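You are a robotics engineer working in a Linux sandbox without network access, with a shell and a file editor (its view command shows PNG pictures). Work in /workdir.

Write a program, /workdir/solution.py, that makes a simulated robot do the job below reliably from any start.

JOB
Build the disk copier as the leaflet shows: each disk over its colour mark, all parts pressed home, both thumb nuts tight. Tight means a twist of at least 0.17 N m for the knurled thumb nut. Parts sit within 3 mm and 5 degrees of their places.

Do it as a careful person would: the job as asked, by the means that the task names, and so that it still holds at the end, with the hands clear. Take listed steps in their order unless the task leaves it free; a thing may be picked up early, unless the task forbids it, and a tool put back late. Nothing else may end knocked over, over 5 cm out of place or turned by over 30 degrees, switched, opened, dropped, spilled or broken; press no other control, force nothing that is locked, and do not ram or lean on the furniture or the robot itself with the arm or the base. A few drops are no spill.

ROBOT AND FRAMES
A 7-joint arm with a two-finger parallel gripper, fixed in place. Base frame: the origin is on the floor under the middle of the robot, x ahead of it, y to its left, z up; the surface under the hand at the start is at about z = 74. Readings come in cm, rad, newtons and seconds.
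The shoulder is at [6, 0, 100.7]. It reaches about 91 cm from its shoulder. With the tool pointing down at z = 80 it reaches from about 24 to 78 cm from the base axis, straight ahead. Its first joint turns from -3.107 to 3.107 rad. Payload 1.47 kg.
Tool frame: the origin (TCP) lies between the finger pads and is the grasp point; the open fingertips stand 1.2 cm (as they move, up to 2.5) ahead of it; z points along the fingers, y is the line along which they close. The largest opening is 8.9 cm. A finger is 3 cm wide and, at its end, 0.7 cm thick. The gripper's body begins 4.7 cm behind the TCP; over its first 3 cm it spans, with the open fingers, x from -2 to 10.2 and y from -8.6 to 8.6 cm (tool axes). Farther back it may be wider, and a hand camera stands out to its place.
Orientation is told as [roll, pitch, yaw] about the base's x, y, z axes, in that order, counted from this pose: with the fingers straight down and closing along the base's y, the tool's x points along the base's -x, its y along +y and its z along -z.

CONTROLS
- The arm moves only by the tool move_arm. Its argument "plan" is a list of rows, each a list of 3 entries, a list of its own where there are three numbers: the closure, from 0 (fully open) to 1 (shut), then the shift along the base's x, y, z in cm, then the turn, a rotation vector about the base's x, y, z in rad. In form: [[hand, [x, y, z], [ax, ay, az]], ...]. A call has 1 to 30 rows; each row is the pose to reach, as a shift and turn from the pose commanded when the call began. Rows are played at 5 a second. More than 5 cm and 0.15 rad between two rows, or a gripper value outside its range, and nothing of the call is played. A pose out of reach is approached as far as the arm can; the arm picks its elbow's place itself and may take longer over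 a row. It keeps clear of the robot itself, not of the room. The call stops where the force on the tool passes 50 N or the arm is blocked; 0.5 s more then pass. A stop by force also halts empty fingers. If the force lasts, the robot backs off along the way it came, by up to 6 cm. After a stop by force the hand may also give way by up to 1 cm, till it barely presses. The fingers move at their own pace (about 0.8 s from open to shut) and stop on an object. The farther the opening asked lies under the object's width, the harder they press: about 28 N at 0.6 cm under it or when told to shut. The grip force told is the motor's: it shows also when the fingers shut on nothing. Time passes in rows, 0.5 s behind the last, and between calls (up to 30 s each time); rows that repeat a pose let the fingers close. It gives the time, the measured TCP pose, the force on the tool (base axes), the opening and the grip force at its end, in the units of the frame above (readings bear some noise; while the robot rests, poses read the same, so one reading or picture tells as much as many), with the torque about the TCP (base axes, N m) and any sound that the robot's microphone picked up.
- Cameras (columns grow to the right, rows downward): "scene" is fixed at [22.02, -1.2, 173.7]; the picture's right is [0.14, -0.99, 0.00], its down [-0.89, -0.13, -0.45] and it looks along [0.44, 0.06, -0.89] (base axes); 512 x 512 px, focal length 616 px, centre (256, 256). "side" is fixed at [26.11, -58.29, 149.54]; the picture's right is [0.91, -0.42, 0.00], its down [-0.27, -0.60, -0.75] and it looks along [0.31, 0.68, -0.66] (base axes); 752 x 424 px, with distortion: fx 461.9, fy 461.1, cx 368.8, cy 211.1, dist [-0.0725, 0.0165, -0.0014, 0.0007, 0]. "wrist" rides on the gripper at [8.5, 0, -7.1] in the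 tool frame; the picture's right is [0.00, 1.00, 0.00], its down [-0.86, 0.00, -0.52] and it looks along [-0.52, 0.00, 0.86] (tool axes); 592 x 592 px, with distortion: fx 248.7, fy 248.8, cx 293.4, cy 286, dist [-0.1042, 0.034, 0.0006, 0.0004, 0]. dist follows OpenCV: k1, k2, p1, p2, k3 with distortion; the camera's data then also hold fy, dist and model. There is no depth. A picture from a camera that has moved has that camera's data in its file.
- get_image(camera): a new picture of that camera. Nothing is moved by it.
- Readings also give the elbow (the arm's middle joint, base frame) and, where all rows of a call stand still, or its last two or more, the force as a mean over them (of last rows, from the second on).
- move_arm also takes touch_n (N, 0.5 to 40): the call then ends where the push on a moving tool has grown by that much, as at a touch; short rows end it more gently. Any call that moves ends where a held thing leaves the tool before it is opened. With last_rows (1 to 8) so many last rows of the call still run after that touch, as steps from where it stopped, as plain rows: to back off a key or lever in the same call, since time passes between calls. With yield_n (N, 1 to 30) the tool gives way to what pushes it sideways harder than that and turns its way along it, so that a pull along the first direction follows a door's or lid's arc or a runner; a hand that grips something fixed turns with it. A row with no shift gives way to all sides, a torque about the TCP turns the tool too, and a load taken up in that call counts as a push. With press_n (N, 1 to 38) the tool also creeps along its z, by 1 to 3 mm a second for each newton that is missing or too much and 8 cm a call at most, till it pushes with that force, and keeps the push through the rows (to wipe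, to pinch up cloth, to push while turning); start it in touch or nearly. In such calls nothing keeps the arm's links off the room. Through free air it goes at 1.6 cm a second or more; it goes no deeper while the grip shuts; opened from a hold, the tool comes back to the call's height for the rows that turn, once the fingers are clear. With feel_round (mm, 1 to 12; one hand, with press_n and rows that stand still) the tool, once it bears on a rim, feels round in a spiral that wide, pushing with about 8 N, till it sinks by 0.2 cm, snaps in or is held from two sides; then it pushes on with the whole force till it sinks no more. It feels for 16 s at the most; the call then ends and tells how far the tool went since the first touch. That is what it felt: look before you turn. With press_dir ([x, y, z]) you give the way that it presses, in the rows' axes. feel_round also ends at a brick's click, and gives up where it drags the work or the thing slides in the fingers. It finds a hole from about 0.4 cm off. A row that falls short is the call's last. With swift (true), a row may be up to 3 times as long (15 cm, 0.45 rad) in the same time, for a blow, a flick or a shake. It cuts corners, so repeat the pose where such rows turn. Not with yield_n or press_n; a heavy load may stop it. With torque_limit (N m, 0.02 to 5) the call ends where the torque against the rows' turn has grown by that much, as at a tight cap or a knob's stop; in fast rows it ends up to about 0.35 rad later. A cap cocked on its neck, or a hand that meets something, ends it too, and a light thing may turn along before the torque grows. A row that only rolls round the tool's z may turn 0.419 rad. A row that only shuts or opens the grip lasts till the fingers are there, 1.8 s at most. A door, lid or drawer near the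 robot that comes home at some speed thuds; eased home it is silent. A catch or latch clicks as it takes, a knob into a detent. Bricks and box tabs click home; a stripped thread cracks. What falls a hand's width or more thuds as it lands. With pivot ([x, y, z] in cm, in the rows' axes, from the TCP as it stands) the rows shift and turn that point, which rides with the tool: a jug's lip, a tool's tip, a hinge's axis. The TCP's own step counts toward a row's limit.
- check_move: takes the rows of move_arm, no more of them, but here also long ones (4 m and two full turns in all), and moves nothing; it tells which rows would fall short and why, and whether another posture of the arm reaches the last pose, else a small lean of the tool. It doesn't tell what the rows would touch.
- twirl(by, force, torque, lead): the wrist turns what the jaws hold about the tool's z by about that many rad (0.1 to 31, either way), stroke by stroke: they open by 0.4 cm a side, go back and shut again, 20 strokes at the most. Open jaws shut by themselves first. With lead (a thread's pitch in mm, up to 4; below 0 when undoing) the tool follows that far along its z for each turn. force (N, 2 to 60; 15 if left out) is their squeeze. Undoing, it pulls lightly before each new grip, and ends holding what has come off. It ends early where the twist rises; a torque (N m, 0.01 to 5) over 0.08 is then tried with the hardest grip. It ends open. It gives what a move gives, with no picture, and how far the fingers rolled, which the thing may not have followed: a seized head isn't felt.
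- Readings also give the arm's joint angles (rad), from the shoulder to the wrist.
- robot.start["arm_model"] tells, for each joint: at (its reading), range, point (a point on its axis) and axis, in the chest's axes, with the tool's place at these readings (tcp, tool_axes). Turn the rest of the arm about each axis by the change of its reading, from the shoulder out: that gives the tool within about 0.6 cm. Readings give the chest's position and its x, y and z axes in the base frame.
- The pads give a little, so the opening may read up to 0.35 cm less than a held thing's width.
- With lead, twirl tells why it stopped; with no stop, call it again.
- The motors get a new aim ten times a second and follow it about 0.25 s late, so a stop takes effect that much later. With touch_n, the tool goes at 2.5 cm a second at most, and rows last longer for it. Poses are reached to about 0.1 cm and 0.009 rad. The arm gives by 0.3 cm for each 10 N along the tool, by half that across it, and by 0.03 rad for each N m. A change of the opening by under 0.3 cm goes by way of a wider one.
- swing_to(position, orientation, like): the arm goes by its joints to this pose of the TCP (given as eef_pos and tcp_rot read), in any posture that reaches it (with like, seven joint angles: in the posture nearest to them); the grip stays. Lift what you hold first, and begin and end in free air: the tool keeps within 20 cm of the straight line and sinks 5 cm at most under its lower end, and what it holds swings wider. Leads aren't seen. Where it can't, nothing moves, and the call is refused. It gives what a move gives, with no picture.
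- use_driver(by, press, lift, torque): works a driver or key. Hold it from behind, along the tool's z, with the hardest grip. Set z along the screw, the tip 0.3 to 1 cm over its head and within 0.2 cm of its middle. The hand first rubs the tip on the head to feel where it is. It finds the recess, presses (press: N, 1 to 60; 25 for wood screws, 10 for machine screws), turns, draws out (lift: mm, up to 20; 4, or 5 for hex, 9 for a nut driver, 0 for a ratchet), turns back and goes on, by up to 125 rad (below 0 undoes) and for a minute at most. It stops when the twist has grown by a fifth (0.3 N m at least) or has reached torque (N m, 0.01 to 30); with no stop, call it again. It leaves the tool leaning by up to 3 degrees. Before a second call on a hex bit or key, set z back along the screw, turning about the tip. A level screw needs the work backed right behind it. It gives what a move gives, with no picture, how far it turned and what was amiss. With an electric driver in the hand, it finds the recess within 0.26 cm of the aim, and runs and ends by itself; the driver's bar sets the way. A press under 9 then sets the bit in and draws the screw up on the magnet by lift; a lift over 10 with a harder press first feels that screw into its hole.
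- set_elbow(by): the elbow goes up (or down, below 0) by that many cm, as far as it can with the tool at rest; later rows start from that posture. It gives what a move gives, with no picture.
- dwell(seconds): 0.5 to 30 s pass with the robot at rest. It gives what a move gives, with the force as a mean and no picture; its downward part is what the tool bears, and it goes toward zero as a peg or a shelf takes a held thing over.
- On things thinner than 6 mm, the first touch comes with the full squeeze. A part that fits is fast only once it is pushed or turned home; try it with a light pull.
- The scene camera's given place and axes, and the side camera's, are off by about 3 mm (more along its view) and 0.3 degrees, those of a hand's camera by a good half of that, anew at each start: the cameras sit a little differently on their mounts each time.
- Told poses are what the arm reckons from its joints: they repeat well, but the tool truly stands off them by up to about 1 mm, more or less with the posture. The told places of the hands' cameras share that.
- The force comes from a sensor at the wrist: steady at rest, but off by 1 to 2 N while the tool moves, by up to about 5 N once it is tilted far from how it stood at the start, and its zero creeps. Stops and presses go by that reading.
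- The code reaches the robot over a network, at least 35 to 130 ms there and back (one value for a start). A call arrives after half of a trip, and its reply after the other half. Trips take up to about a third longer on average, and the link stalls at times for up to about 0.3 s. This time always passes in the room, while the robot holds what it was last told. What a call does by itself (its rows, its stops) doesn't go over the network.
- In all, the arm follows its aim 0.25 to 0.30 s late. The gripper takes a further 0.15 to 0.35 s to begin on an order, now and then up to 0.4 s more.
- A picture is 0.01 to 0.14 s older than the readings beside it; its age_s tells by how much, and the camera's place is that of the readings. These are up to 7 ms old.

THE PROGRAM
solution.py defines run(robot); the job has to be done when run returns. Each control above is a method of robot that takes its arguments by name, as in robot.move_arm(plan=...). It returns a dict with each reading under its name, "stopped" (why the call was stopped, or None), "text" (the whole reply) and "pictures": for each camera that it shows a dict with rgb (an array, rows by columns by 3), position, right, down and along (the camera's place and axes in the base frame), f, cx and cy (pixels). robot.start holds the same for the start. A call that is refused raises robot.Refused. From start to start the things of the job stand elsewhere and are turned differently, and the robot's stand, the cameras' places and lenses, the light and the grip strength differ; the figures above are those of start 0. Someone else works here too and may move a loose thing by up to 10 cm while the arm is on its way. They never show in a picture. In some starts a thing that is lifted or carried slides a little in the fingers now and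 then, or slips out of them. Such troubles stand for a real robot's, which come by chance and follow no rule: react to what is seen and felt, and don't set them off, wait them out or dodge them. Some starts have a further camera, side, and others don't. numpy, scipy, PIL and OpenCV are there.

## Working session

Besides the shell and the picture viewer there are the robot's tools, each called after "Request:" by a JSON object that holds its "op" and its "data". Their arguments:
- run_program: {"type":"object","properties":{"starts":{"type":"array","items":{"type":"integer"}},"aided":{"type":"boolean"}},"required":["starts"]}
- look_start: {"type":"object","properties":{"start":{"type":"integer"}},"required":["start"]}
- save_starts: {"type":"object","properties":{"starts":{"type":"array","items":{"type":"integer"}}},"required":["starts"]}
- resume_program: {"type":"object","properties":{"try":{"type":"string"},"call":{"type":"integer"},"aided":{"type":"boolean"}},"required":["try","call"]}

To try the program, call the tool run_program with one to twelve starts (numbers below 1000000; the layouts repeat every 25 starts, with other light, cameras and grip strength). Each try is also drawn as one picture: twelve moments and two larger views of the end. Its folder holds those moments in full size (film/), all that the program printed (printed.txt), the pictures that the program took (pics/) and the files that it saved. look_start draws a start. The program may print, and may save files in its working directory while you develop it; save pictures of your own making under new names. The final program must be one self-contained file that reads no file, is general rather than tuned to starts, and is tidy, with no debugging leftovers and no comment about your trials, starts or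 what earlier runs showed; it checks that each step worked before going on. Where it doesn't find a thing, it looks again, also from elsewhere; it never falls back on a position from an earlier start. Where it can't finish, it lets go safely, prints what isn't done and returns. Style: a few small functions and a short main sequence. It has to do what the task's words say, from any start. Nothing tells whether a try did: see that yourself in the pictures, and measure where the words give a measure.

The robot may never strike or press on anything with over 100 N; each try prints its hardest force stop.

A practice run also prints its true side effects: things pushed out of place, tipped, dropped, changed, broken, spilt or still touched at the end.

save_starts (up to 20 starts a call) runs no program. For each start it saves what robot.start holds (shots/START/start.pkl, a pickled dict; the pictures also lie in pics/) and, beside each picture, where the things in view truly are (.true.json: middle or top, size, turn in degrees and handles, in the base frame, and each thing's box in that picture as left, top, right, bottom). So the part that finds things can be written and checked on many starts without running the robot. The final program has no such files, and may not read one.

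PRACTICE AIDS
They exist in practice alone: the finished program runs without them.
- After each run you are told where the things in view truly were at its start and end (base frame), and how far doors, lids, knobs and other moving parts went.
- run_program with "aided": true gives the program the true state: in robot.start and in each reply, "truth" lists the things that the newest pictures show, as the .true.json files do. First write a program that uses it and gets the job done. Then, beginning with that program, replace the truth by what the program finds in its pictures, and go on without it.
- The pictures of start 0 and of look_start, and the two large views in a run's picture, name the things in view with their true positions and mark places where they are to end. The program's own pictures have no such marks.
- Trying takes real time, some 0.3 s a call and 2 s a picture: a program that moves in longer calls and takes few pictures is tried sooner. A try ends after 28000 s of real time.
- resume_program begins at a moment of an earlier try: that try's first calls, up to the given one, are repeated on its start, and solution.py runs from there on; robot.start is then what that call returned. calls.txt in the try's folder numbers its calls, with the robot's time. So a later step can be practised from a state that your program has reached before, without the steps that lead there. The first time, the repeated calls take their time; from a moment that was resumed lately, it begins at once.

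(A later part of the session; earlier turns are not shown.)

```bash
cd /workdir && cat src/30_vision.py src/35_find.py
```

```text
# ---------------------------------------------------------------- pictures

GAMMA = 2.2
LIGHT = (np.arange(256, dtype=np.float32) / 255) ** GAMMA      # the light that each pixel value stands for


class View:
    """A picture with its camera; hand is the solid that hides part of it."""

    def __init__(self, picture, hand=None):
        u, _, vt = np.linalg.svd(np.array([picture[k] for k in ("right", "down", "along")]).T)
        self.told = shift(picture["position"])
        self.told[:3, :3] = u @ vt
        self.pose, self.hand = self.told, hand
        self.focal = np.array([picture["f"], picture.get("fy", picture["f"])])
        self.centre = np.array([picture["cx"], picture["cy"]]) - 0.5
        self.dist = picture.get("dist", np.zeros(5))
        self.rgb = np.ascontiguousarray(picture["rgb"], np.uint8)
        self.eye = self.pose[:3, 3]

    def correct(self, mount):
        self.pose = self.told @ mount
        self.eye = self.pose[:3, 3]
        return self

    def project(self, points):
        local = (points - self.eye) @ self.pose[:3, :3]
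        depth = np.maximum(local[..., 2], 1e-3)
        x, y = local[..., 0] / depth, local[..., 1] / depth
        k1, k2, p1, p2, k3 = self.dist
        r = x * x + y * y
        bend = 1 + r * (k1 + r * (k2 + r * k3))
        bent = [x * bend + 2 * p1 * x * y + p2 * (r + 2 * x * x), y * bend + p1 * (r + 2 * y * y) + 2 * p2 * x * y]
        return np.clip(np.stack(bent, -1) * self.focal + self.centre, -1e4, 1e4)

    def frames(self, points, border=3):
        pixels = self.project(points)
        return ((pixels > border) & (pixels < np.array(self.rgb.shape[1::-1]) - 1 - border)).all(-1)

    def shows(self, points, solids):
        solids = solids if self.hand is None else union([solids, self.hand])
        seen = self.frames(points)
        seen[seen] = ray_hits(self.eye, points[seen] - self.eye, solids, 0.01) > 0.999
        return seen


def sample(image, pixels):
    grid = pixels.reshape(len(pixels), -1, 2).astype(np.float32)
    values = cv2.remap(image, grid, None, cv2.INTER_LINEAR, borderMode=cv2.BORDER_REPLICATE)
    return values.reshape(pixels.shape[:-1] + image.shape[2:])


def edge_points(edges, spacing):
    """Points along the edges, and the edges' directions there."""
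    along = edges[:, 1] - edges[:, 0]
    counts = np.maximum(2, np.round(np.linalg.norm(along, axis=1) / spacing)).astype(int)
    which = np.repeat(np.arange(len(edges)), counts)
    share = np.concatenate([(np.arange(c) + 0.5) / c for c in counts])
    return edges[which, 0] + along[which] * share[:, None], unit(along[which])


STEP = 0.5      # px between the samples of an edge profile


def edge_profiles(view, points, tangents, width):
    """How strong an edge the picture has beside each point, from 0 to 1, and the way across it."""
    pixels = view.project(points)
    along = unit(view.project(points + 0.01 * tangents) - pixels)
    across = along[:, ::-1] * (1, -1)
    offsets = np.arange(-width - 1, width + 2) * STEP
    line = pixels[:, None] + offsets[:, None] * across[:, None]
    light = sample(cv2.LUT(view.rgb, LIGHT), np.stack([line + k * along[:, None] for k in (-1, 0, 1)], 1)).mean(1)
    level = ndimage.maximum_filter1d(light.mean(-1), 13, axis=1)[:, 1:-1] + 1e-4
    steps = np.linalg.norm(light[:, 2:] - light[:, :-2], axis=-1)
    return steps / (1.1 * level + 0.35 * level ** (1 - 1 / GAMMA)), across


Match = namedtuple("Match", "pose share count")      # share: of its edge points, how many were found


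def twist(centre, amounts):
    """The motion by a shift and a turn about a centre."""
    return shift(centre + amounts[:3]) @ turn(amounts[3:]) @ shift(-centre)


def loose(xy, yaw, z=0.02, lean=0.001):
    """How far off a standing thing's pose may be: one row for each way that it can move."""
    return np.diag([xy, xy, z, lean, lean, yaw])


def sliding(shape, pose, share, least):
    """How far off a part may be that can have slid along each of its sides, by a share of its size."""
    doubt = loose(0, 0.02, 0, 0.02)
    doubt[:3, :3] = (np.maximum(share * shape.solid.halves[0], least) * pose[:3, :3]).T
    return doubt


def observe(views, points, tangents, solids, motions, scale):
    """Edge profiles at the points that show, and the px by which each of the motions carries them."""
    shown = [(view, view.shows(points, solids)) for view in views]
    shown = [(view, seen) for view, seen in shown if seen.any()]
    if not shown:
        return np.zeros((0, 25)), np.zeros((0, len(motions)))
    slides = [np.stack([view.project(points[seen] + 1e-3 * m[seen]) - view.project(points[seen]) for m in motions], 1)
              * 1e3 for view, seen in shown]
    spread = scale * np.percentile(np.linalg.norm(np.concatenate(slides), axis=(1, 2)), 80)
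    width = int(np.clip(2 * spread / STEP, 12, 120))
    found = [edge_profiles(view, points[seen], tangents[seen], width) for view, seen in shown]
    return (np.concatenate([strength for strength, _ in found]),
            np.concatenate([np.einsum("nki,ni->nk", s, across) for s, (_, across) in zip(slides, found)]))


def best_amounts(profiles, slopes, prior, scale):
    """A narrowing random search for the amounts of motion that bring most points on to edges."""
    random = np.random.default_rng(0)
    telling = np.linalg.norm(slopes, axis=1)
    keep = random.permutation(np.flatnonzero(telling >= 0.15 * np.percentile(telling, 95)))[:900]
    support, slopes = profiles[keep] / (profiles[keep] + 0.15), slopes[keep] / STEP
    rows, middle = np.arange(len(support))[:, None], support.shape[1] // 2
    tries = np.zeros((1, len(prior)))
    for count, size in ((1500, 1.0), (500, 0.35), (300, 0.12), (200, 0.05)):
        blur = np.clip(0.2 * size * scale * np.median(np.linalg.norm(slopes, axis=1)), 0.6, 4)
        sharp = ndimage.gaussian_filter1d(support, blur, axis=1) - ndimage.gaussian_filter1d(support, 7, axis=1)
        sharp[:, [0, -1]] = 0
        fresh = tries[np.arange(count) % len(tries)] + size * scale * random.normal(size=(count, len(prior)))
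        tries = np.concatenate([tries, fresh])
        places = np.clip(np.rint(slopes @ tries.T).astype(int) + middle, 0, 2 * middle)
        scores = sharp[rows, places].mean(0) * np.exp(-0.02 * ((tries + prior) ** 2).sum(1))
        tries = tries[np.argsort(-scores)[:12]]
    return tries[0]


def nearest_edges(profiles):
    """For each profile, how many px off its nearest clear edge lies, and how clear it is."""
    offsets = (np.arange(profiles.shape[1]) - profiles.shape[1] // 2) * STEP
    peaks = np.where(profiles >= ndimage.maximum_filter1d(profiles, 3, axis=1), profiles / (profiles + 0.15), 0)
    at = np.clip((peaks * np.exp(-offsets ** 2 / 4.5)).argmax(1), 1, len(offsets) - 2)
    rows = np.arange(len(profiles))
    a, b, c = (profiles[rows, at + k] for k in (-1, 0, 1))
    fine = np.clip((a - c) / (2 * (a - 2 * b + c) - 1e-9), -1, 1)
    return offsets[at] + fine * STEP, np.clip((b - 0.03) / 0.07, 0, 1)


def polish(offsets, weights, slopes, prior):
    """Robust least squares for the amounts of motion that close the offsets."""
    amounts = np.zeros(len(prior))
    for _ in range(8):
        w = weights / (1 + ((offsets - slopes @ amounts) / 0.6) ** 2)
        amounts = np.linalg.solve(slopes.T @ (w[:, None] * slopes) + 4 * np.eye(len(prior)),
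                                  slopes.T @ (w * offsets) - 4 * prior)
    return amounts


def fit(shape, pose, views, others, doubt, centre=None, searches=(1.0, 0.3)):
    """Moves a shape, within the doubt about its pose, till its edges lie on those of the views."""
    length = np.linalg.norm(shape.edges[:, 1] - shape.edges[:, 0], axis=1).sum()
    points, tangents = edge_points(shape.edges, np.clip(length / 500, 0.2, 0.6))
    centre = apply(pose, middle_of(shape)) if centre is None else centre
    total, now = np.zeros(len(doubt)), pose
    for scale in (*searches, 0, 0):
        world = apply(now, points)
        motions = [way[:3] + np.cross(way[3:], world - centre) for way in doubt]
        profiles, slopes = observe(views, world, tangents @ now[:3, :3].T, union([others, shape.solid.at(now)]),
                                   motions, scale)
        if len(profiles) < 12:
            return Match(pose, 0.0, 0)
        if scale:
            total += best_amounts(profiles, slopes, total, scale)
        else:
            offsets, weights = nearest_edges(profiles)
            amounts = polish(offsets, weights, slopes, total)
            total += amounts
        now = twist(centre, total @ doubt) @ pose
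    return Match(now, float((weights * np.exp(-(offsets - slopes @ amounts) ** 2 / 1.0)).mean()), len(weights))


def middle_of(shape):
    corners = shape.solid.corners()
    return (corners.min(0) + corners.max(0)) / 2


# ---------------------------------------------------------------- finding things

# Redness and yellowness, their spread, and the range of the logarithm of lightness, with its softness.
COLOURS = {
    "beige": (0.04, 0.15, 0.04, -1.1, 0.5, 0.1), "paper": (0.012, 0.045, 0.02, -0.25, 0.6, 0.08),
    "dark": (-0.05, -0.04, 0.14, -9, -0.6, 0.08), "black": (-0.02, -0.03, 0.1, -9, -0.85, 0.17),
    "gold": (0.2, 0.72, 0.24, -1.3, 0.6, 0.1), "purple": (0.27, -0.33, 0.16, -1.4, 0.4, 0.1),
    "pink": (0.24, 0.06, 0.08, -0.9, 0.4, 0.1), "grey": (-0.02, -0.02, 0.05, -0.8, -0.1, 0.08),
    "red": (0.95, 0.48, 0.25, -1.6, 0.3, 0.1), "orange": (0.62, 0.72, 0.2, -1.4, 0.4, 0.1),
    "yellow": (0.13, 0.9, 0.22, -1.2, 0.6, 0.1), "green": (-0.6, 0.25, 0.22, -1.6, 0.3, 0.1),
    "blue": (-0.24, -0.64, 0.21, -1.8, 0.3, 0.1), "white": (0.0, 0.02, 0.05, -0.3, 0.9, 0.1),
    "pale": (-0.01, 0.01, 0.042, -1.0, 0.9, 0.1),
}


def white_of(views):
    """The colour of the gripper's grey body, at the lightness of the room's lighter surfaces."""
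    body = np.mean([np.median(view.rgb[-60:, 200:400], axis=(0, 1)) for view in views], axis=0)
    return body / body.mean() * np.percentile([view.rgb[:450:4, ::4].mean(-1) for view in views], 75)


def filled(layer):
    """A layer in which all that a frame of high values encloses is high as well."""
    frames = cv2.morphologyEx(np.uint8(layer > 0.5), cv2.MORPH_CLOSE, np.ones((5, 5), np.uint8))
    for contour in cv2.findContours(frames, cv2.RETR_EXTERNAL, cv2.CHAIN_APPROX_SIMPLE)[0]:
        cv2.fillConvexPoly(layer, cv2.convexHull(contour), 1)
    return layer


def likeness(rgb, colour):
    """How much white-balanced pixels look of a colour, or framed by it, from 0 to 1."""
    if colour.endswith(" frame"):
        return filled(likeness(rgb, colour.split()[0]))
    redness, yellowness, spread, darkest, lightest, soft = COLOURS[colour]
    r, g, b = np.moveaxis(rgb, -1, 0)
    level = (r + g + b) / 3 + 0.045
    off = ((r - g) / level - redness) ** 2 + (((r + g) / 2 - b) / level - yellowness) ** 2
    light = np.log(level - 0.035)
    return np.exp(-(off / spread ** 2) ** 2 / 8) / (1 + np.exp((darkest - light) / soft) + np.exp((light - lightest) / soft))


def colour_layers(view, colour, white, covers):
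    """For each pixel, its likeness to the colour and a weight: both are 0 where the hand or the covers are."""
    free = np.pad(np.ones(np.subtract(view.rgb.shape[:2], 2), np.float32), 1)
    solid = union([view.hand, *covers])
    ends = solid.corners().reshape(-1, 8, 3)[:, BOX_EDGES]
    points = np.linspace(ends[:, :, 0], ends[:, :, 1], 9, axis=1).reshape(len(ends), -1, 3)
    for pixels, ahead in zip(view.project(points), (points - view.eye) @ view.pose[:3, 2] > 1):
        if ahead.any():
            cv2.fillConvexPoly(free, cv2.convexHull(pixels[ahead].astype(np.int32)), 0)
    return np.dstack([free * likeness(cv2.GaussianBlur(np.float32(view.rgb), None, 0.8) / np.float32(white), colour), free]).astype(np.float32)


def colour_at(points, sights):
    """How much points look of a colour, on average over the sights: views with their colour layers."""
    sums = sum(sample(layers, view.project(points)) for view, layers in sights)
    return sums[..., 0] / (sums[..., 1] + 0.7)


def probes(shape):
    """A shape's largest boxes, a width of border that suits it, and points just within them and at that width outside."""
    volumes = shape.solid.halves.prod(1)
    largest, random = np.argsort(-volumes)[:4], np.random.default_rng(0)
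    body = Boxes(shape.solid.poses[largest], shape.solid.halves[largest])
    which = np.repeat(random.choice(len(largest), 24, p=volumes[largest] / volumes[largest].sum()), 4)
    surface = (random.uniform(-1, 1, (24, 1, 3)) * [(1, 1, 1), (1, -1, -1), (-1, 1, -1), (-1, -1, 1)]).reshape(-1, 3)
    surface /= abs(surface).max(1, keepdims=True)
    border = np.clip(0.1 * body.halves.max() + 0.3, 0.45, 1.2)
    inner, outer = (np.einsum("kij,kj->ki", body.poses[which, :3, :3], surface * np.maximum(body.halves[which] + grow, 0))
                    + body.poses[which, :3, 3] for grow in (-0.35 * border, border))
    return body, border, inner[:48], outer


def contrast(shape, poses, sights):
    """For each pose, how much more of its colour shows within a shape's outline than round it, and how well its marks show."""
    body, border, inner, outer = probes(shape)
    points = np.r_[inner, outer, shape.marks] @ poses[:, :3, :3].swapaxes(1, 2) + poses[:, None, :3, 3]
    within, around, on_marks, by_marks = np.zeros((4, len(poses), 2))
    for view, layers in sights:
        eyes = np.einsum("nij,ni->nj", poses[:, :3, :3], view.eye - poses[:, :3, 3])[:, None]
        inside, outside, marks = np.split(sample(layers, view.project(points)), np.cumsum([len(inner), len(outer)]), axis=1)
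        marks = marks * (unit(eyes - shape.marks)[..., 2:] > 0.25)
        within += inside.sum(1)
        around += (outside * (ray_hits(eyes, outer - eyes, body, -0.35 * border) == np.inf)[..., None]).sum(1)
        on_marks += marks[:, :8].sum(1)
        by_marks += marks[:, 8:].sum(1)
    marked = (by_marks[:, 0] - on_marks[:, 0] - 0.15 * by_marks[:, 1]) / (by_marks[:, 1] + 8)
    return within[:, 0] / (within[:, 1] + 25) - (around[:, 0] + 3) / (around[:, 1] + 10) + np.minimum(marked, 0.45)


def moved(poses, centres, amounts):
    """Poses after shifts and turns about centres."""
    turns = Rotation.from_rotvec(amounts[:, 3:]).as_matrix()
    result = poses.copy()
    result[:, :3] = turns @ poses[:, :3]
    result[:, :3, 3] += centres + amounts[:, :3] - np.einsum("nij,nj->ni", turns, centres)
    return result


def climb(shape, poses, sights, doubt, others):
    """Lets the best of many poses climb, by steps within the doubt, to where the shape stands out most."""
    middle = np.r_[middle_of(shape), 1]
    core = Boxes(shape.solid.poses[:1], np.maximum(shape.solid.halves[:1] - 0.4, 0))

    def merit(poses):
        sunk = np.minimum(gap(poses[:, None] @ core.poses, core.halves, others, 0.0), 0)
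        return contrast(shape, poses, sights) + 0.5 * sunk

    merits = merit(poses)
    for count, size in zip(len(poses) / 25 * 0.8 ** np.arange(12), 0.82 ** np.arange(12)):
        keep = np.argsort(-merits)[:int(count) + 2]
        parents = np.repeat(poses[keep], 8, axis=0)
        young = moved(parents, (parents @ middle)[:, :3], size * RANDOM.normal(size=(len(parents), len(doubt))) @ doubt)
        family = np.concatenate([poses[keep, None], young.reshape(-1, 8, 4, 4)], axis=1)
        merits = np.c_[merits[keep], merit(young).reshape(-1, 8)]
        poses, merits = family[np.arange(len(keep)), merits.argmax(1)], merits.max(1)
    return poses[merits.argmax()], merits.max()


def search(shape, sights, points, others, rest=None, yaws=(-PI, PI), count=1500):
    """Where near the points a shape stands out most, and how much: in any attitude, or shifted and turned from a rest."""
    chances = colour_at(points, sights).ravel().astype(float) ** 3 + 1e-9
    spots = RANDOM.choice(points.reshape(-1, 3), count, p=chances / chances.sum())
    poses, step = np.tile(np.eye(4) if rest is None else rest, (count, 1, 1)), 0.25 + 0.15 * shape.solid.halves.max()
    if rest is None:
        poses[::2, :3, :3] = Rotation.random(count // 2, RANDOM).as_matrix()
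    middles = (poses @ shape.solid.poses[0])[:, :3, 3]
    poses = moved(poses, middles, np.c_[(spots - middles) * (1, 1, rest is None), np.outer(RANDOM.uniform(*yaws, count), Z)])
    return climb(shape, poses, sights, loose(step, 0.25, step, 0.2) if rest is None else loose(step, 0.15, 0, 0), others)


def lattice(centre, reach, heights, step):
    """Points on a grid round the origin of a frame, at some heights; reach: one number, or one for x and one for y."""
    xs, ys = (np.arange(-r, r + step / 2, step) for r in np.broadcast_to(reach, 2))
    return apply(centre, np.stack(np.meshgrid(xs, ys, heights), -1).reshape(len(ys), -1, 3))


def top_of(shape):
    """The middle of a shape's top."""
    corners = shape.solid.corners()
    return corners[corners[:, 2] > corners[:, 2].max() - 0.01].mean(0)


def resting(shape, spot, attitude):
    """The pose of a shape that lies on a spot in some attitude."""
    pose = attitude @ shift(-middle_of(shape))
    return shift(spot - span(shape.solid.at(pose))[0] * Z) @ pose


def locate(shape, spot, sights, others, floors):
    """How well a shape near a spot suits colours and edges, and its pose: flat on one of the floors, or leaning."""
    middle, views, leaning, roughs = middle_of(shape), [view for view, _ in sights], loose(0.2, 0.13, 0.2, 0.13), []
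    for reach in shape.solid.halves.max() * np.array([1, 1, 0.5, 0.3, 0.3, 0.1, 0.1]):
        roughs.append(search(shape, sights, lattice(shift(spot), reach, np.linspace(-0.3, 0.3, 3) * reach, reach / 4), others))
        roughs.sort(key=lambda rough: -rough[1])
        spot = apply(roughs[0][0], middle)
    rests = [resting(shape, spot * (1, 1, 0) + floor * Z, attitude) for floor in floors for attitude in ATTITUDES]
    starts = [(*search(shape, sights, spot[None, None], others, rest, count=150), loose(0.15, 0.08), 0.08)
              for rest in rests if abs(apply(rest, middle)[2] - spot[2]) < 1.2]
    poses = [pose for pose, _ in roughs[:3]]
    for vector in Rotation.create_group("O").as_rotvec():
        pose = poses[0] @ twist(middle, np.r_[0, 0, 0, vector])
        if not any(nearly(pose, other @ alike, 99, 0.1) for other in poses for alike in shape.alike):
            poses.append(pose)
    starts += [(pose, merit, leaning, 0) for pose, merit in zip(poses, contrast(shape, np.array(poses), sights))]

    def fitted(pose, doubt, bonus):
        match = fit(shape, pose, views, others, doubt)
        return contrast(shape, match.pose[None], sights)[0] + match.share + bonus + 0.05 * pose[2, 2], match.pose

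    best = max(merit for _, merit, _, _ in starts)
    found = [fitted(pose, doubt, bonus) for pose, merit, doubt, bonus in starts if merit > best - 0.25]
    for _ in range(2):
        pose = max(found, key=lambda entry: entry[0])[1]
        found += [fitted(pose @ twist(shape.solid.poses[0, :3, 3], np.r_[0, 0, 0, PI * axis]), sliding(shape, pose, 0.2, 0.1), 0)
                  for axis in (0 * X, X, Y, Z)]
    return max(found, key=lambda entry: entry[0])
```

```bash
cd /workdir && cat src/40_arm.py src/50_plan.py
```

```text
# ---------------------------------------------------------------- the arm

class Linkage:
    """The arm's kinematics, for many postures at once."""

    def __init__(self, start):
        model, chest = start["arm_model"], frame(start["chest position"], start["chest axes"])
        self.zero, self.limits = np.array(model["at"]), np.array(model["range"])
        self.points, self.axes = apply(chest, model["point"]), unit(np.array(model["axis"]) @ chest[:3, :3].T)
        self.tool = chest @ frame(model["tcp"], model["tool_axes"])
        pitch = self.axes[5]
        fore, wrist = (frame(self.points[5], [np.cross(pitch, along), pitch, along]) for along in self.axes[[4, 6]])
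        self.links = union([box(5, 8, (-18, 5)).at(fore), box(8, 12, (-40, -14)).at(fore),
                            box((-12.2, 4.5), 5, (-6, 8)).at(wrist)])
        self.carriers = [4, 4, 5]

    def motions(self, joints):
        """How each link has moved since the start."""
        turns = Rotation.from_rotvec(((joints - self.zero)[..., None] * self.axes).reshape(-1, 3))
        steps = np.tile(np.eye(4), (len(joints), 7, 1, 1))
        steps[..., :3, :3] = turns.as_matrix().reshape(-1, 7, 3, 3)
        steps[..., :3, 3] = self.points - np.einsum("njab,jb->nja", steps[..., :3, :3], self.points)
        for j in range(1, 7):
            steps[:, j] = steps[:, j - 1] @ steps[:, j]
        return steps

    def tools(self, joints):
        return self.motions(joints)[:, -1] @ self.tool

    def link_poses(self, joints):
        return self.motions(joints)[:, self.carriers] @ self.links.poses

    def solve(self, poses):
        """Postures with the elbow up for the tool's poses, and their margin to the limits (below 0: none)."""
        joints = np.tile([0, 0.5, 0, 1.4, 0, 1.2, 0.0], (len(poses), 1))
        joints[:, 0] = heading(poses[:, :3, 3] - 25 * poses[:, :3, 2] - self.points[0])
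        joints[:, 6] = joints[:, 0] - heading(poses[:, :3, 0])
        for _ in range(10):
            motions = self.motions(joints)
            tools = motions[:, -1] @ self.tool
            axes = np.einsum("njab,jb->nja", motions[..., :3, :3], self.axes)
            points = np.einsum("njab,jb->nja", motions[..., :3, :3], self.points) + motions[..., :3, 3]
            slopes = np.concatenate([np.cross(axes, tools[:, None, :3, 3] - points) / 30, axes], axis=2)
            slopes[:, 2] = 0
            error = np.c_[(poses - tools)[:, :3, 3] / 30, rotation_between(tools, poses)]
            step = slopes @ np.linalg.solve(slopes.swapaxes(1, 2) @ slopes + 1e-3 * np.eye(6), error[..., None])
            joints += np.clip(step[..., 0], -0.5, 0.5)
            joints[:, 3] = np.maximum(joints[:, 3], 0.55)
        joints[:, 6] = wrap(joints[:, 6])
        margins = np.c_[joints - self.limits[:, 0], self.limits[:, 1] - joints,
                        joints[:, 3] - 0.62, joints[:, 5] - 0.15, 1.9 - abs(joints[:, 4])]
        return joints, np.where(np.linalg.norm(error, axis=1) < 0.003, margins.min(1), -1)


def line(start, end, step=4.5):
    """The poses on the straight way from one pose to another."""
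    way = step_between(start, end)
    count = int(max(np.linalg.norm(way[:3]) / step, np.linalg.norm(way[3:]) / 0.14)) + 1
    return np.array([twist(start[:3, 3], way * k / count) @ start for k in range(1, count + 1)])


OUT_OF_REACH = "out of reach"


def must(stopped):
    if stopped:
        raise Trouble(f"the arm was stopped: {stopped}")


class Arm:
    """The robot's controls, in terms of tool poses; aim is the pose last commanded."""

    def __init__(self, robot):
        self.robot, self.linkage = robot, Linkage(robot.start)
        self.closure, self.mount, self.snaps = 0.0, np.eye(4), 0
        self.read(robot.start)
        self.aim, self.sure = self.pose, False

    def call(self, control, **arguments):
        try:
            return getattr(self.robot, control)(**arguments)
        except self.robot.Refused as refusal:
            raise Trouble(f"the robot refused: {refusal}") from refusal

    def read(self, reply):
        self.reply, self.joints, self.opening = reply, np.array(reply["joint angles"]), reply["opening"]
        self.pose = shift(reply["eef_pos"]) @ turn(Rotation.from_euler("xyz", reply["tcp_rot"]).as_rotvec()) @ DOWN
        self.snaps += "heard: snap" in reply["text"]
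        return reply["stopped"] or (OUT_OF_REACH if OUT_OF_REACH in reply["text"] else None)

    def follow(self, poses, **options):
        """Goes through the poses and comes to rest; tells why it stopped, if it did."""
        poses = [*poses, poses[-1], poses[-1]]
        for first in range(0, len(poses), 30):
            rows = poses[first:first + 30]
            plan = [[self.closure, *step_between(self.aim, row).reshape(2, 3).tolist()] for row in rows]
            stopped = self.read(self.call("move_arm", plan=plan, **options))
            if stopped:
                way = unit(step_between(self.aim, rows[-1]))
                reached = twist(self.aim[:3, 3], way * (way @ step_between(self.aim, self.pose))) @ self.aim
                self.aim, self.sure = reached if "pose now lies on" in stopped else self.pose, False
                if "left the tool" in stopped:
                    raise Trouble("it slipped out of the fingers")
                return stopped
            self.aim = rows[-1]
        return None

    def move(self, pose, step=4.5, **options):
        return self.follow(line(self.aim, pose, step), **options)

    def rise(self, height, step=4.5, **options):
        return self.move(shift(0, 0, height) @ self.aim, step, **options)

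    def twirl(self, angle, **options):
        stopped = self.read(self.call("twirl", by=angle, **options))
        self.aim, self.sure, self.closure = self.pose, False, 1 - self.opening / WIDEST
        return stopped

    def open(self, width):
        self.closure = float(np.clip(1 - width / WIDEST, 0, 1))
        self.follow([self.aim])

    def settle(self):
        """In free air: takes up the exact aim and the planned posture, by steps so small that the tool stays put."""
        planned = self.linkage.solve(self.aim[None])[0][0]
        angles = Rotation.from_matrix((self.aim @ DOWN)[:3, :3]).as_euler("xyz")
        for _ in range(4):
            off = abs(planned - self.joints).max()
            if self.sure and off < 0.15:
                return
            like = self.joints + (planned - self.joints) * 0.3 / max(off, 0.3)
            try:
                reply = self.robot.swing_to(position=self.aim[:3, 3].tolist(), orientation=angles.tolist(), like=like.tolist())
            except self.robot.Refused:
                return
            if self.read(reply):
                self.aim, self.sure = self.pose, False
                must(reply["stopped"])
            self.sure = True

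    def look(self):
        """A picture of the hand's camera."""
        hand = hand_solid(self.opening)
        picture = self.call("get_image", camera="wrist")["pictures"]["wrist"]
        return View(picture, Boxes(hand.poses[:-2], hand.halves[:-2]).at(self.pose)).correct(self.mount)


# ---------------------------------------------------------------- planning

REACH_IN, LET_GO = 0.8, 0.5      # how much wider than a part the fingers open to take it and to leave it


class Bench:
    """What is known of the things on the table; holders tells what each part stands in, slots where it came from."""

    def __init__(self):
        self.poses, self.holders, self.slots, self.seats = {}, {}, {}, dict(SEATS)

    def solids(self, *without):
        things = [SHAPES[name].solid.at(pose) for name, pose in self.poses.items() if name not in without]
        return union([box(150, 150, (TABLE - 5, TABLE)), *things])

    def middle(self):
        """The frame on the table halfway from the rack to the tray."""
        rack, tray = self.poses["rack"], self.poses["tray"]
        return flat(*(rack + tray)[:2, 3] / 2, TABLE, heading((tray - rack)[:3, 3]))

    def seat(self, name):
        return self.poses["base"] @ flat(*self.seats[name][:4])

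    def home(self, name):
        holder, slot = self.slots[name]
        return self.poses[holder] @ slot, holder

    def fitted(self, name):
        return self.holders.get(name) == "base"

    def astray(self, name):
        """Whether a part lies about, with no slot or out of it."""
        return name in LOOSE or self.holders[name] is None

    def put(self, name, pose, holder=None):
        self.poses[name], self.holders[name] = pose, holder

    def forget(self, *names):
        for name in names:
            self.poses.pop(name, None)
            self.holders.pop(name, None)

    def neighbours(self, name, reach):
        """The loose parts within reach of a part, nearest first."""
        solid = SHAPES[name].solid.at(self.poses[name])
        gaps = {other: distances(SHAPES[other].solid.at(self.poses[other]).corners(), solid).min()
                for other in LOOSE if other != name and not self.fitted(other)}
        return sorted((other for other in gaps if gaps[other] < reach), key=gaps.get)

    def correct(self, name, pose):
        """Moves a thing together with all that stands in it."""
        change = pose @ inverse(self.poses[name])
        for other in self.poses:
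            if name in (other, self.holders.get(other)):
                self.poses[other] = change @ self.poses[other]


def pinches(solid, axis, weight):
    """Ways to pinch a solid along an axis: its width, the tool's poses, and how poor a hold each one is."""
    low, high = solid.corners().min(0), solid.corners().max(0)
    half, closing = (high - low) / 2, np.eye(3)[axis]
    pad = np.array([(u, 0, -v) for u in np.arange(-1.35, 1.5, 0.3) for v in np.arange(0.1, 4.0, 0.2)])
    tips = []
    for angle in np.arange(48) * PI / 24:
        along = turn(angle * closing)[:3, :3] @ (X if axis == 2 else Z)
        side = np.cross(closing, along)
        deep, wide = abs(along) @ half, abs(side) @ half
        depths = [d for d in (0.6, 0.8, 1.0, 1.25, 1.5, 1.8, 2.2, 2.6, 3.1, 3.7, 4.4, 5.2) if d < 2 * deep + 0.7]
        offsets = [s * k for s in (0.25, 0.5, 0.8, 1.1, 1.5, 2, 2.6, 3.4) if s < wide + 0.9 for k in (-1, 1)]
        pose = frame((low + high) / 2 - deep * along, [side, closing, along])
        tips += [pose @ shift(offset, 0, depth) for offset in [0] + offsets for depth in depths]
    tips = np.array(tips)
    touching = (distances(pad @ tips[:, :3, :3].swapaxes(1, 2) + tips[:, None, :3, 3], solid) == 0).any(-1)
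    tips, touching = tips[touching.sum(1) > 3], touching[touching.sum(1) > 3]
    shares = touching / touching.sum(1, keepdims=True)
    middles = shares @ pad
    spread = np.sqrt(shares @ (pad ** 2).sum(1) - (middles ** 2).sum(1))
    lever = np.linalg.norm((np.einsum("nij,nj->ni", tips[:, :3, :3], middles) + tips[:, :3, 3] - weight)[:, :2], axis=1)
    depth = (touching * -pad[:, 2]).max(1) + 0.1
    length = depth + (touching * (pad[:, 2] + 9)).max(1) - 8.9
    edge_on = half[axis] < 0.5
    hold = (0.8 + 0.7 * lever) / spread + 1 / depth + 1 / length + 0.4 * middles[:, 0] ** 2 + 1.5 * edge_on
    tools = tips @ shift(0, 0, -fingertip(2 * half[axis]))
    return 2 * half[axis], np.concatenate([tools @ flip for flip in HALF_TURNS]), np.tile(hold, 2)


def lean_cost(tools):
    lean = np.arccos(np.clip(-tools[..., 2, 2], -1, 1))
    level = np.arcsin(np.clip(abs(tools[..., 2, 1]), 0, 1))
    return np.where((lean < 1.2) & (level < 0.9), lean + 2 * lean ** 2 + 3 * level, np.inf)


def tightness(linkage, tools, hand, rise, obstacles):
    """How cramped the arm is at each of the tool's poses and above them; inf where it cannot be there."""
    joints, margin = linkage.solve(tools)
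    margin = np.minimum(margin, linkage.solve(shift(0, 0, rise) @ tools)[1])
    costs, able = np.full(len(tools), np.inf), margin > 0.04
    room = np.minimum(gap(tools[able, None] @ hand.poses, hand.halves, obstacles),
                      gap(linkage.link_poses(joints[able]), linkage.links.halves, obstacles) - 0.5)
    eyes, tips = (tools[able] @ LENS)[:, :3, 3], (tools[able] @ shift(3 * Z))[:, :3, 3]
    hidden = ray_hits(eyes + 2 * Z, tips - eyes, obstacles, -0.4) < 0.8
    cramp = 5 * np.maximum(0.3 - margin[able], 0) + 8 * np.maximum(0.55 - room, 0) ** 2 + hidden
    costs[able] = np.where(room > 0.08, cramp, np.inf)
    for height in (4, 8, 12):
        able = np.flatnonzero(costs < np.inf)
        costs[able[gap(shift(0, 0, height) @ tools[able, None] @ hand.poses, hand.halves, obstacles, 0.1) < 0.08]] = np.inf
    return costs


def grasps_of(name):
    shape = SHAPES[name]
    grasps = [pinches(solid, axis, middle_of(shape)) for solid, axis in shape.grips]
    if name in NUTS:
        return [(width, np.concatenate([k @ tools for k in shape.alike]), np.tile(hold, len(shape.alike)))
                for width, tools, hold in grasps]
    return grasps


def turning_grasps():
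    """The grasps in which a nut lies on the tool's axis."""
    tools = np.array([flat(0, 0, 0.2 + fingertip(2.4), k * PI / 12) @ DOWN for k in range(24)])
    return [(2.4, tools, np.zeros(24))]


Plan = namedtuple("Plan", "cost tool width goal")      # tool: its pose in the part's frame; goal: a number


def plan_carry(linkage, bench, name, grasps, goals, drawbacks, rise):
    """The best grasp with which a part can be taken from where it is to one of the goals."""
    shape, now, obstacles = SHAPES[name], bench.poses[name], bench.solids(name)
    best = Plan(np.inf, None, 0, None)
    for width, tools, hold in grasps:
        taking, leaving = hand_solid(width, width + REACH_IN), hand_solid(width, width + LET_GO)
        snug = hand_solid(width + 0.1)
        hold = hold + lean_cost(now @ tools)
        tools, hold = tools[hold < best.cost], hold[hold < best.cost]
        pairs = hold[:, None] + lean_cost(goals @ tools[:, None]) + drawbacks
        order, pick = np.argsort(pairs, axis=None), np.full(len(tools), np.nan)
        for first in range(0, len(order), 150):
            batch = order[first:first + 150]
            if pairs.flat[batch[0]] >= best.cost:
                break
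            grasp, goal = np.divmod(batch, len(goals))
            new = np.unique(grasp[np.isnan(pick[grasp])])
            if len(new):
                fits = gap(tools[new, None] @ snug.poses, snug.halves, shape.solid) > 0
                pick[new] = np.where(fits, tightness(linkage, now @ tools[new], taking, 4, obstacles), np.inf)
            costs = pairs.flat[batch] + pick[grasp]
            hopeful = costs < best.cost
            if hopeful.any():
                costs[hopeful] += tightness(linkage, goals[goal[hopeful]] @ tools[grasp[hopeful]], leaving, rise, obstacles)
                k = costs.argmin()
                if costs[k] < best.cost:
                    best = Plan(costs[k], tools[grasp[k]], width, goal[k])
    return best


def free_spots(bench, name, shoulder):
    """A few points with much room round them, on the tray and on the table between it and the rack."""
    spots = np.r_[apply(bench.middle(), list(itertools.product(range(-16, 17, 2), range(-16, 5, 2), [0]))),
                  apply(bench.poses["tray"], list(itertools.product((-3, 0, 3), range(-9, 1, 3), [SLAB])))]
    things = bench.solids(name)
    higher = things.corners()[:, 2].reshape(-1, 8).max(1) > spots[:, 2:] + 0.2
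    room = np.where(higher, distances(spots + 0.5 * Z, things), np.inf).min(1)
    merit = np.minimum(room, 10) - 0.1 * abs(np.linalg.norm((spots - shoulder)[:, :2], axis=1) - 52)
    chosen = []
    for k in np.argsort(-merit):
        if not chosen or merit[k] > 2.5 and np.linalg.norm(spots[k] - chosen, axis=1).min() > 7:
            chosen.append(spots[k])
    return chosen[:6]


def steady(shape, attitude):
    """Whether a shape stays as it is laid down in an attitude."""
    corners = apply(attitude, shape.solid.corners() - middle_of(shape))
    feet = corners[corners[:, 2] < corners[:, 2].min() + 0.1, :2]
    return min(feet.max(0).min(), -feet.min(0).max()) > 0.45


def resting_places(bench, name, shoulder):
    """Groups of poses in which a part may be left, with their holder: its slot, upright, on its side, upside down."""
    shape = SHAPES[name]
    if name in bench.slots:
        pose, holder = bench.home(name)
        yield pose @ np.array(shape.alike), holder
    spots, spins = free_spots(bench, name, shoulder), shape.alike[:3 if name in NUTS else 1]
    for attitudes in (ATTITUDES[:1], ATTITUDES[1:5], ATTITUDES[5:]):
        ways = [turn(k * PI / 4 * Z) @ attitude @ spin
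                for attitude in attitudes if steady(shape, attitude) for spin in spins for k in range(8)]
        if ways:
            yield np.array([resting(shape, spot, way) for spot in spots for way in ways]), None


def righting_costs(linkage, bench, name, poses):
    """How cramped the arm would be on taking a part from each of the poses so as to stand it up; inf where it has no room."""
    shape, obstacles = SHAPES[name], bench.solids(name)
    costs = np.where(gap(shift(0.3 * Z) @ poses[:, None] @ shape.solid.poses, shape.solid.halves, obstacles) > 0.1, 0, np.inf)
    if poses[0, 2, 2] > 0.9:
        return costs
    tools = [flat(*apply(pose, top_of(shape))[:2], apply(pose, middle_of(shape))[2], heading(pose[:3, 2] + 0.01 * pose[:3, 0]))
             @ turn(0.9 * Y) @ shift(4.3 * Z) @ DOWN @ flip for pose in poses for flip in HALF_TURNS]
    return costs + tightness(linkage, np.array(tools), hand_solid(3, 4), 4, obstacles).reshape(-1, 2).min(1)


def raised(linkage, pose, level):
    """The pose lifted to a level, and drawn in as far as it takes to reach it there."""
    inward = (linkage.points[0] - pose[:3, 3]) * (1, 1, 0)
    steps = np.arange(0, np.clip(np.linalg.norm(inward) - 40, 1, 30), 2)
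    poses = np.array([shift(k * unit(inward) + max(level - pose[2, 3], 0) * Z) @ pose for k in steps])
    return poses[np.argmax(linkage.solve(poses)[1] > 0.02)]


def plan_way(linkage, start, wrist, end, carried, obstacles):
    """Poses that lead the tool, with the solid that it carries, clear of the obstacles to the end; wrist: the last joint now."""
    best, lowest = None, min(start[2, 3], end[2, 3])
    for level in lowest + np.arange(0, 45, 4):
        a, b = raised(linkage, start, level), raised(linkage, end, level)
        ends, margins = linkage.solve(np.array([a, b]))
        if margins.min() < -0.9:
            continue
        ends[0, 6] = wrist + wrap(ends[0, 6] - wrist)
        for count in range(1, 150):
            joints = np.linspace(*ends, count + 1)
            swing = linkage.tools(joints)
            if (np.linalg.norm(np.diff(swing[:, :3, 3], axis=0), axis=1).max() < 4.5
                    and np.linalg.norm(rotation_between(swing[:-1], swing[1:]), axis=1).max() < 0.14):
                break
        up, down = line(start, a), line(b, end)
        sides = np.concatenate([up, down])
        room = min(gap(swing[:, None] @ carried.poses, carried.halves, obstacles, 3).min(),
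                   gap(linkage.link_poses(joints), linkage.links.halves, obstacles, 3).min(),
                   3 + 20 * gap(sides[:, None] @ carried.poses, carried.halves, obstacles).min())
        if best is None or room > best[0]:
            best = room, np.concatenate([up, swing[1:-1], [b], down])
        if room > 2.9:
            break
    if best is None or best[0] < 0.5:
        raise Trouble("there is no clear way for the arm")
    return best[1]
```

```bash
cd /workdir && cat src/55_scout.py
```

```text
# ---------------------------------------------------------------- looking round

HIGH = 31      # a height of the tool over the table at which it clears all that stands there
ALL_ROUND = (0.8, 2.4, 3.9, 5.5)


def viewpoint(target, distance, yaw, lean=0.0):
    """The tool's pose from which the hand's camera has a point in the middle of its picture."""
    return shift(target) @ turn(yaw * Z) @ DOWN @ turn(lean * Y) @ shift(-apply(LENS, distance * Z))


def solve_mount(views, fits, base):
    """The camera's offset and the one pose of the base that agree best with its poses in the views."""
    points = np.array(list(itertools.product((-11, -4, 4, 11), (-4.5, 4.5), (0, 3))) + [(-12, 0, 13), (12, 0, 13)])
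    seen = [view.project(apply(pose, points)) for view, pose in zip(views, fits)]

    def poses(x):
        return shift(x[:3]) @ turn(x[3:6]), base @ flat(x[6], x[7], 0, x[8])

    def errors(x):
        mount, pose = poses(x)
        misses = [view.correct(mount).project(apply(pose, points)) - pixels for view, pixels in zip(views, seen)]
        return np.r_[np.ravel(misses), x[:3] / (0.2, 0.2, 0.5), x[3:6] / 0.004]

    return poses(optimize.least_squares(errors, np.zeros(9), loss="soft_l1", f_scale=0.5).x)


class Scout:
    """Moves the arm through free air and finds things."""

    def __init__(self, robot):
        self.arm, self.bench, self.white = Arm(robot), Bench(), None
        self.linkage = self.arm.linkage
        self.shoulder = self.linkage.points[0]
        self.held, self.grasp = None, None      # the part in the hand, and its pose in the tool frame
        self.lost = None      # the last known pose of a part that has gone missing
        scene = View(robot.start["pictures"]["scene"])
        self.centre = scene.eye + scene.pose[:3, 2] * (TABLE - scene.eye[2]) / scene.pose[2, 2]

    def carried(self):
        hand = hand_solid(self.arm.opening)
        return union([hand, SHAPES[self.held].solid.at(self.grasp)]) if self.held else hand

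    def travel(self, pose):
        """Goes to a pose through free air; where the arm falls short, it goes on from a better posture."""
        arm = self.arm
        for _ in range(3):
            stopped = arm.follow(plan_way(self.linkage, arm.aim, arm.joints[6], pose, self.carried(), self.bench.solids(self.held)))
            must(stopped != OUT_OF_REACH and stopped)
            arm.settle()
            if not stopped:
                break
        must(stopped)

    def overhead(self, pose):
        """The tool's pose raised till all that it carries is higher than the posts."""
        lowest = span(self.carried().at(pose))[0]
        return raised(self.linkage, pose, pose[2, 3] + TABLE + STUD_TOP + 1.5 - lowest)

    def look_round(self, target, distance, sides, *without):
        """Views of a point from some sides, told from the way out from the robot, as far as the arm gets there."""
        views, hand, obstacles = [], self.carried(), self.bench.solids(self.held)
        ways = sorted(itertools.product((1, 1.25, 1.5), (0, -0.3, 0.3), (0, 0.25, 0.5, -0.25, -0.45)),
                      key=lambda way: 2 * way[0] + 0.5 * abs(way[1]) + abs(way[2]))
        for side in heading(target - self.shoulder) + np.array(sides):
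            poses = np.array([viewpoint(target, k * distance, side + yaw, lean) for k, yaw, lean in ways])
            eyes = (poses @ LENS)[:, :3, 3]
            clear = ray_hits(eyes, target - eyes, self.bench.solids(self.held, *without)) > 0.93
            joints, margins = self.linkage.solve(poses)
            room = np.minimum(gap(poses[:, None] @ hand.poses, hand.halves, obstacles, 3),
                              gap(self.linkage.link_poses(joints), self.linkage.links.halves, obstacles, 3))
            for pose in poses[clear & (margins > 0.1) & (room > 2.9)][:1]:
                self.travel(pose)
                views.append(self.arm.look())
        return views

    def sweep(self, radius):
        """Views from an arc high over the place that the scene camera looks at."""
        views = []
        for angle in heading(self.centre - self.shoulder) + 0.3 * np.arange(-3, 4):
            self.travel(flat(*self.shoulder[:2], TABLE + HIGH, angle) @ flat(radius, 0, 0, PI / 2) @ DOWN)
            views.append(self.arm.look())
        self.white = white_of(views)
        return views

    def sights(self, colour, views, *without):
        """The views with their layers for a colour; what is known and is no mere floor is left out of them."""
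        covers = [SHAPES[name].solid.at(pose) for name, pose in self.bench.poses.items()
                  if name not in ("rack", "tray", "top bar", "bar rests", *without)]
        return [(view, colour_layers(view, colour, self.white, covers)) for view in views]

    def colour_order(self, views, places, *without):
        """For each of the disks' colours the place that has it, and how clearly they show."""
        table = np.array([colour_at(places, self.sights(colour, views, *without)).mean(1) for colour in DISK_COLOURS])
        order = optimize.linear_sum_assignment(-table)[1]
        return order, table[range(6), order].mean()

    def refit(self, name, views, doubt, searches=(1.0, 0.3)):
        if self.held:
            self.bench.poses[self.held] = self.arm.pose @ self.grasp
        return fit(SHAPES[name], self.bench.poses[name], views, self.bench.solids(name), doubt, searches=searches)

    def shown_at(self, name, pose, views, least):
        """The pose, near the given one, at which the views show a part's edges and some of its colour; None if they do not."""
        shape, others = SHAPES[name], self.bench.solids(name)
        match = fit(shape, pose, views, others, sliding(shape, pose, 0.1, (0.15, 0.15, 0.4)))
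        points = apply(match.pose, probes(shape)[2])
        tints = np.concatenate([sample(layers, view.project(points))[view.shows(points, others), 0]
                                for view, layers in self.sights(shape.colour, views, *self.bench.poses)])
        return match.pose if match.share > least and tints.sum() > 0.05 * len(tints) else None

    def confirm(self, name, views, doubt):
        """Corrects a thing's pose from the views; it is trouble if they do not show it there."""
        match = self.refit(name, views, doubt)
        if match.share < 0.35:
            raise Trouble(f"the {name} is not where it was")
        self.bench.correct(name, match.pose)

    def sight(self, name, views, slack):
        """Corrects a part's pose from the views, by way of the rack or tray if it stands in one."""
        holder = self.bench.holders.get(name)
        if holder in ("rack", "tray"):
            self.confirm(holder, views, loose(slack, 0.05 * slack, 0.001))
            self.confirm(name, views, loose(0.05, 0.002, 0.01, 0.005))
        else:
            self.confirm(name, views, loose(slack, 0.15 * slack))

    def find_standing(self, name, views, centre, reach, floor=TABLE, part=None):
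        """The two ways round in which a large flat thing, or a part of it, may stand where its colour shows."""
        shape = SHAPES[name] if part is None else SHAPES[name]._replace(solid=part)
        points = lattice(centre, reach, [floor - centre[2, 3] + 2 * shape.solid.halves[0, 2]], 1.0)
        pose, merit = search(shape, self.sights(shape.colour, views), points, self.bench.solids(name), shift(floor * Z))
        if merit < 0.35:
            raise Trouble(f"the {name} was not found")
        middle = shape.solid.poses[0]
        return [pose @ middle @ half @ inverse(middle) for half in HALF_TURNS]

    def find_holders(self, views):
        """Finds the tray and the rack, and what stands in their slots."""
        bench, dots = self.bench, np.outer(np.linspace(-0.5, 0.5, 5), Y)
        stick = apply(SLOTS["boot stick"][1], top_of(SHAPES["boot stick"]) + dots)[None]
        tabs = np.array([apply(slot, top_of(SHAPES["red disk"]) + dots) for slot in DISK_SLOTS])
        purple = self.sights("purple", views)
        bench.put("tray", max(self.find_standing("tray", views, shift(self.centre), 55),
                              key=lambda pose: colour_at(apply(pose, stick), purple).mean()))
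        bench.put("rack", max(self.find_standing("rack", views, shift(self.centre), 55, part=RACK_FRONT),
                              key=lambda pose: self.colour_order(views, apply(pose, tabs))[1]))
        for name in ("tray", "rack"):
            self.confirm(name, views, loose(0.6, 0.04, 0.001))
        order, clearness = self.colour_order(views, apply(bench.poses["rack"], tabs))
        if clearness < 0.35:
            raise Trouble("the disks were not found")
        disks = {f"{colour} disk": ("rack", DISK_SLOTS[k]) for colour, k in zip(DISK_COLOURS, order)}
        bench.slots.update({**SLOTS, **disks})
        for name in bench.slots:
            bench.put(name, *bench.home(name))

    def find_base(self, views):
        fits = [fit(SHAPES["base"], pose, views, self.bench.solids("base"), loose(0.6, 0.04, 0.001))
                for pose in self.find_standing("base", views, self.bench.middle(), 30)]
        best = max(fits, key=lambda match: match.share + self.colour_order(views, apply(match.pose, MARKS))[1])
        self.bench.put("base", best.pose)

    def find_bar(self, views):
        bench = self.bench
        bench.put("top bar", self.find_standing("top bar", views, bench.middle(), 30, TABLE + RESTS)[0], "bar rests")
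        self.confirm("top bar", views, loose(0.6, 0.04))
        bench.put("bar rests", bench.poses["top bar"])
        bench.slots["top bar"] = ("bar rests", np.eye(4))

    def find_others(self, names, views):
        """Finds things that are no part of the job, where they are there, so as to keep clear of them."""
        middle = self.bench.middle()
        for name in names:
            shape, yaws = SHAPES[name], heading(middle[:3, 0]) + np.array([-1, 1]) * (PI if name == "cell holder" else 0.3)
            points = lattice(middle, 75, [13], 1.5) if name in LEAFLETS else lattice(middle @ shift(50, 0, 0), 22, [1.5], 0.7)
            pose, merit = search(shape, self.sights(shape.colour, views), points, self.bench.solids(), shift(TABLE * Z), yaws)
            if merit > (0.35 if name in LEAFLETS else 0.25):
                self.bench.put(name, pose)

    def calibrate(self):
        """Finds how the hand's camera sits on its mount, from views of the base all round."""
        base = self.bench.poses["base"]
        views = self.look_round(apply(base, 3 * Z), 28, (0.6, 1.8, 3.1, 4.3, 5.5), "base")
        fits = [self.refit("base", [view], loose(0.5, 0.03, 0.3, 0.01)) for view in views]
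        clear = [(view, match.pose) for view, match in zip(views, fits) if match.share > 0.4]
        if len(clear) < 3:
            raise Trouble("the base does not show clearly")
        self.arm.mount, self.bench.poses["base"] = solve_mount(*zip(*clear), base)
        return views

    def guess(self, name, views, barred):
        """The point at which a part most likely lies: anywhere on the bench, or ever farther round where it was lost."""
        shape, bar, others = SHAPES[name], self.bench.poses["bar rests"], union([self.bench.solids(), *barred])
        sights = self.sights(shape.colour, views)
        if name in LOOSE:
            points = lattice(self.bench.middle() @ shift(12, -4, 0), (43, 32), (0.7, 1.7, 2.7), 0.7)
        else:
            points = lattice(shift(self.lost[:2, 3], TABLE), 5 + 7 * len(barred), (0.7, 2.3, 4.5, 7), 0.7)
        found = [search(shape, sights, points, others)]
        if name == "power module":      # it hardly shows on the dark bar
            found.append(search(shape, sights, lattice(bar, (13, 2.4), [1.5], 0.3), others, shift(0, 0, bar[2, 3] + 0.6)))
        return apply(max(found, key=lambda entry: entry[1])[0], middle_of(shape))

    def identify(self, names, spot, views):
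        """Which of some parts of one colour lies at a spot, and how; None if none of them does."""
        sights, solids = self.sights(SHAPES[names[0]].colour, views), self.bench.solids()
        starts = lattice(shift(spot + 0.6 * Z), 0.7, [0], 0.7).reshape(-1, 3)
        floors = np.unique((starts[:, 2] - ray_hits(starts, -Z, solids)).round(1))
        found = {name: locate(SHAPES[name], spot, sights, solids, floors) for name in names}
        name = max(found, key=lambda name: found[name][0])
        merit, pose = found[name]
        if merit > 1.25 or name not in LOOSE and self.shown_at(name, pose, views, 0.62) is not None:
            return name, pose
        return None

    def find_loose(self, names, views):
        """Finds parts that lie about, by their colours in the views, and makes sure of each from close by."""
        missing, barred = list(names), [cylinder(24, (TABLE - 5, TABLE + HIGH))]
        while missing and len(barred) < 7:
            shape = SHAPES[missing[0]]
            spot = self.guess(missing[0], views, barred)
            close = self.look_round(spot, min(15.5 + 2.2 * shape.solid.halves.max(), 29), ALL_ROUND)
            alike = [name for name in missing if SHAPES[name].colour == shape.colour and name != NUTS[NUTS[0] in missing]]
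            found = self.identify(alike, spot, close) if close else None
            if found:
                self.bench.put(*found)
                missing.remove(found[0])
            else:
                barred.append(box(1.5, 1.5, 5).at(shift(spot)))
                views = close + (self.overview() if missing[0] in LOOSE else views)
        if missing:
            raise Trouble(f"the {missing[0]} was not found")

    def overview(self):
        """Views of the whole bench from above."""
        places = apply(self.bench.middle(), [(-4, -12, 0), (-4, 10, 0), (16, 10, 0), (36, 12, 0), (36, -12, 0), (16, -14, 0)])
        return [view for k, place in enumerate(places) for view in self.look_round(place + 3 * Z, 32, [(0.7, -0.7)[k % 2]])]

    def find_parts(self, views):
        """Finds anew the loose parts that are not yet fitted; the fan may stand in a slot of the tray."""
        bench, slot = self.bench, self.bench.poses["tray"] @ FAN_SLOT
        names = [name for name in LOOSE if not bench.fitted(name)]
        bench.forget(*names)
        if "fan" in names and colour_at(lattice(slot, (0, 2), (3, 4, 5), 1), self.sights("black", views)).mean() > 0.55:
            bench.put("fan", slot, "tray")
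        self.find_loose([name for name in names if name not in bench.poses], views)

    def read_marks(self, views):
        order, clearness = self.colour_order(views, apply(self.bench.poses["base"], MARKS), "base")
        if clearness < 0.3:
            raise Trouble("the colour marks do not show")
        for colour, k in zip(DISK_COLOURS, order):
            self.bench.seats[f"{colour} disk"] = SEATS[f"{colour} disk"]._replace(x=DISK_X[k])

    def survey(self, radius):
        """Finds all the things of the job."""
        self.arm.open(WIDEST)
        self.travel(raised(self.linkage, self.arm.aim, TABLE + HIGH))
        self.bench = Bench()
        views = self.sweep(radius)
        for find in (self.find_holders, self.find_bar, self.find_base):
            find(views)
        self.find_others(LEAFLETS, views)
        close = self.calibrate()
        self.read_marks(close)
        views = [view.correct(self.arm.mount) for view in views + close] + self.overview()
        for name in ("tray", "rack", "top bar"):
            self.confirm(name, views, loose(0.3, 0.02, 0.001))
        self.find_others(("battery", "cell holder"), views)
        self.find_parts(views)

    def get_bearings(self):
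        """Surveys the bench, and again from elsewhere if something is not found."""
        for radius in (56, 50, 61):
            try:
                return self.survey(radius)
            except Trouble as trouble:
                print(f"Looking again: {trouble}.")
        raise Trouble("the things of the job were not all found")

    def find_moved(self, name, views):
        """Makes sure of a large thing's pose, and looks for it round about if it is not there."""
        shape, was = SHAPES[name], self.bench.poses[name]
        if self.refit(name, views, loose(0.5, 0.03, 0.001)).share < 0.35:
            inside = [other for other, holder in self.bench.holders.items() if holder == name]
            points = lattice(was, 14, [2 * shape.solid.halves[0, 2]], 1.0)
            sights, others = self.sights(shape.colour, views, name, *inside), self.bench.solids(name, *inside)
            self.bench.correct(name, search(shape, sights, points, others, was, (-0.8, 0.8))[0])
        self.confirm(name, views, loose(0.6, 0.04, 0.001))

    def look_for(self, name, pose, holder):
        """Looks from several sides whether a part is at a pose, or near it, and notes it there if so; returns the views."""
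        self.bench.put(name, pose, holder)
        views = self.look_round(apply(pose, top_of(SHAPES[name])), 22, ALL_ROUND, name)
        self.bench.forget(name)
        pose = self.shown_at(name, pose, views, 0.54) if views else None
        if pose is not None:
            self.bench.put(name, pose, holder)
        return views

    def look_again(self, name):
        """Finds out where things are now, and a part that has given trouble above all."""
        bench, views = self.bench, self.overview()
        for large in ("base", "tray", "rack"):
            self.find_moved(large, views)
        self.lost = bench.poses.get(name, self.lost)
        bench.forget(name)
        for pose, holder in ([] if name in LOOSE else [bench.home(name)]) + [(bench.seat(name), "base")]:
            if name not in bench.poses and np.linalg.norm((pose - self.lost)[:2, 3]) < 15:
                views = views + self.look_for(name, pose, holder)
        if name not in bench.poses and name not in LOOSE:
            self.find_loose([name], views)
        self.find_parts(views)
```

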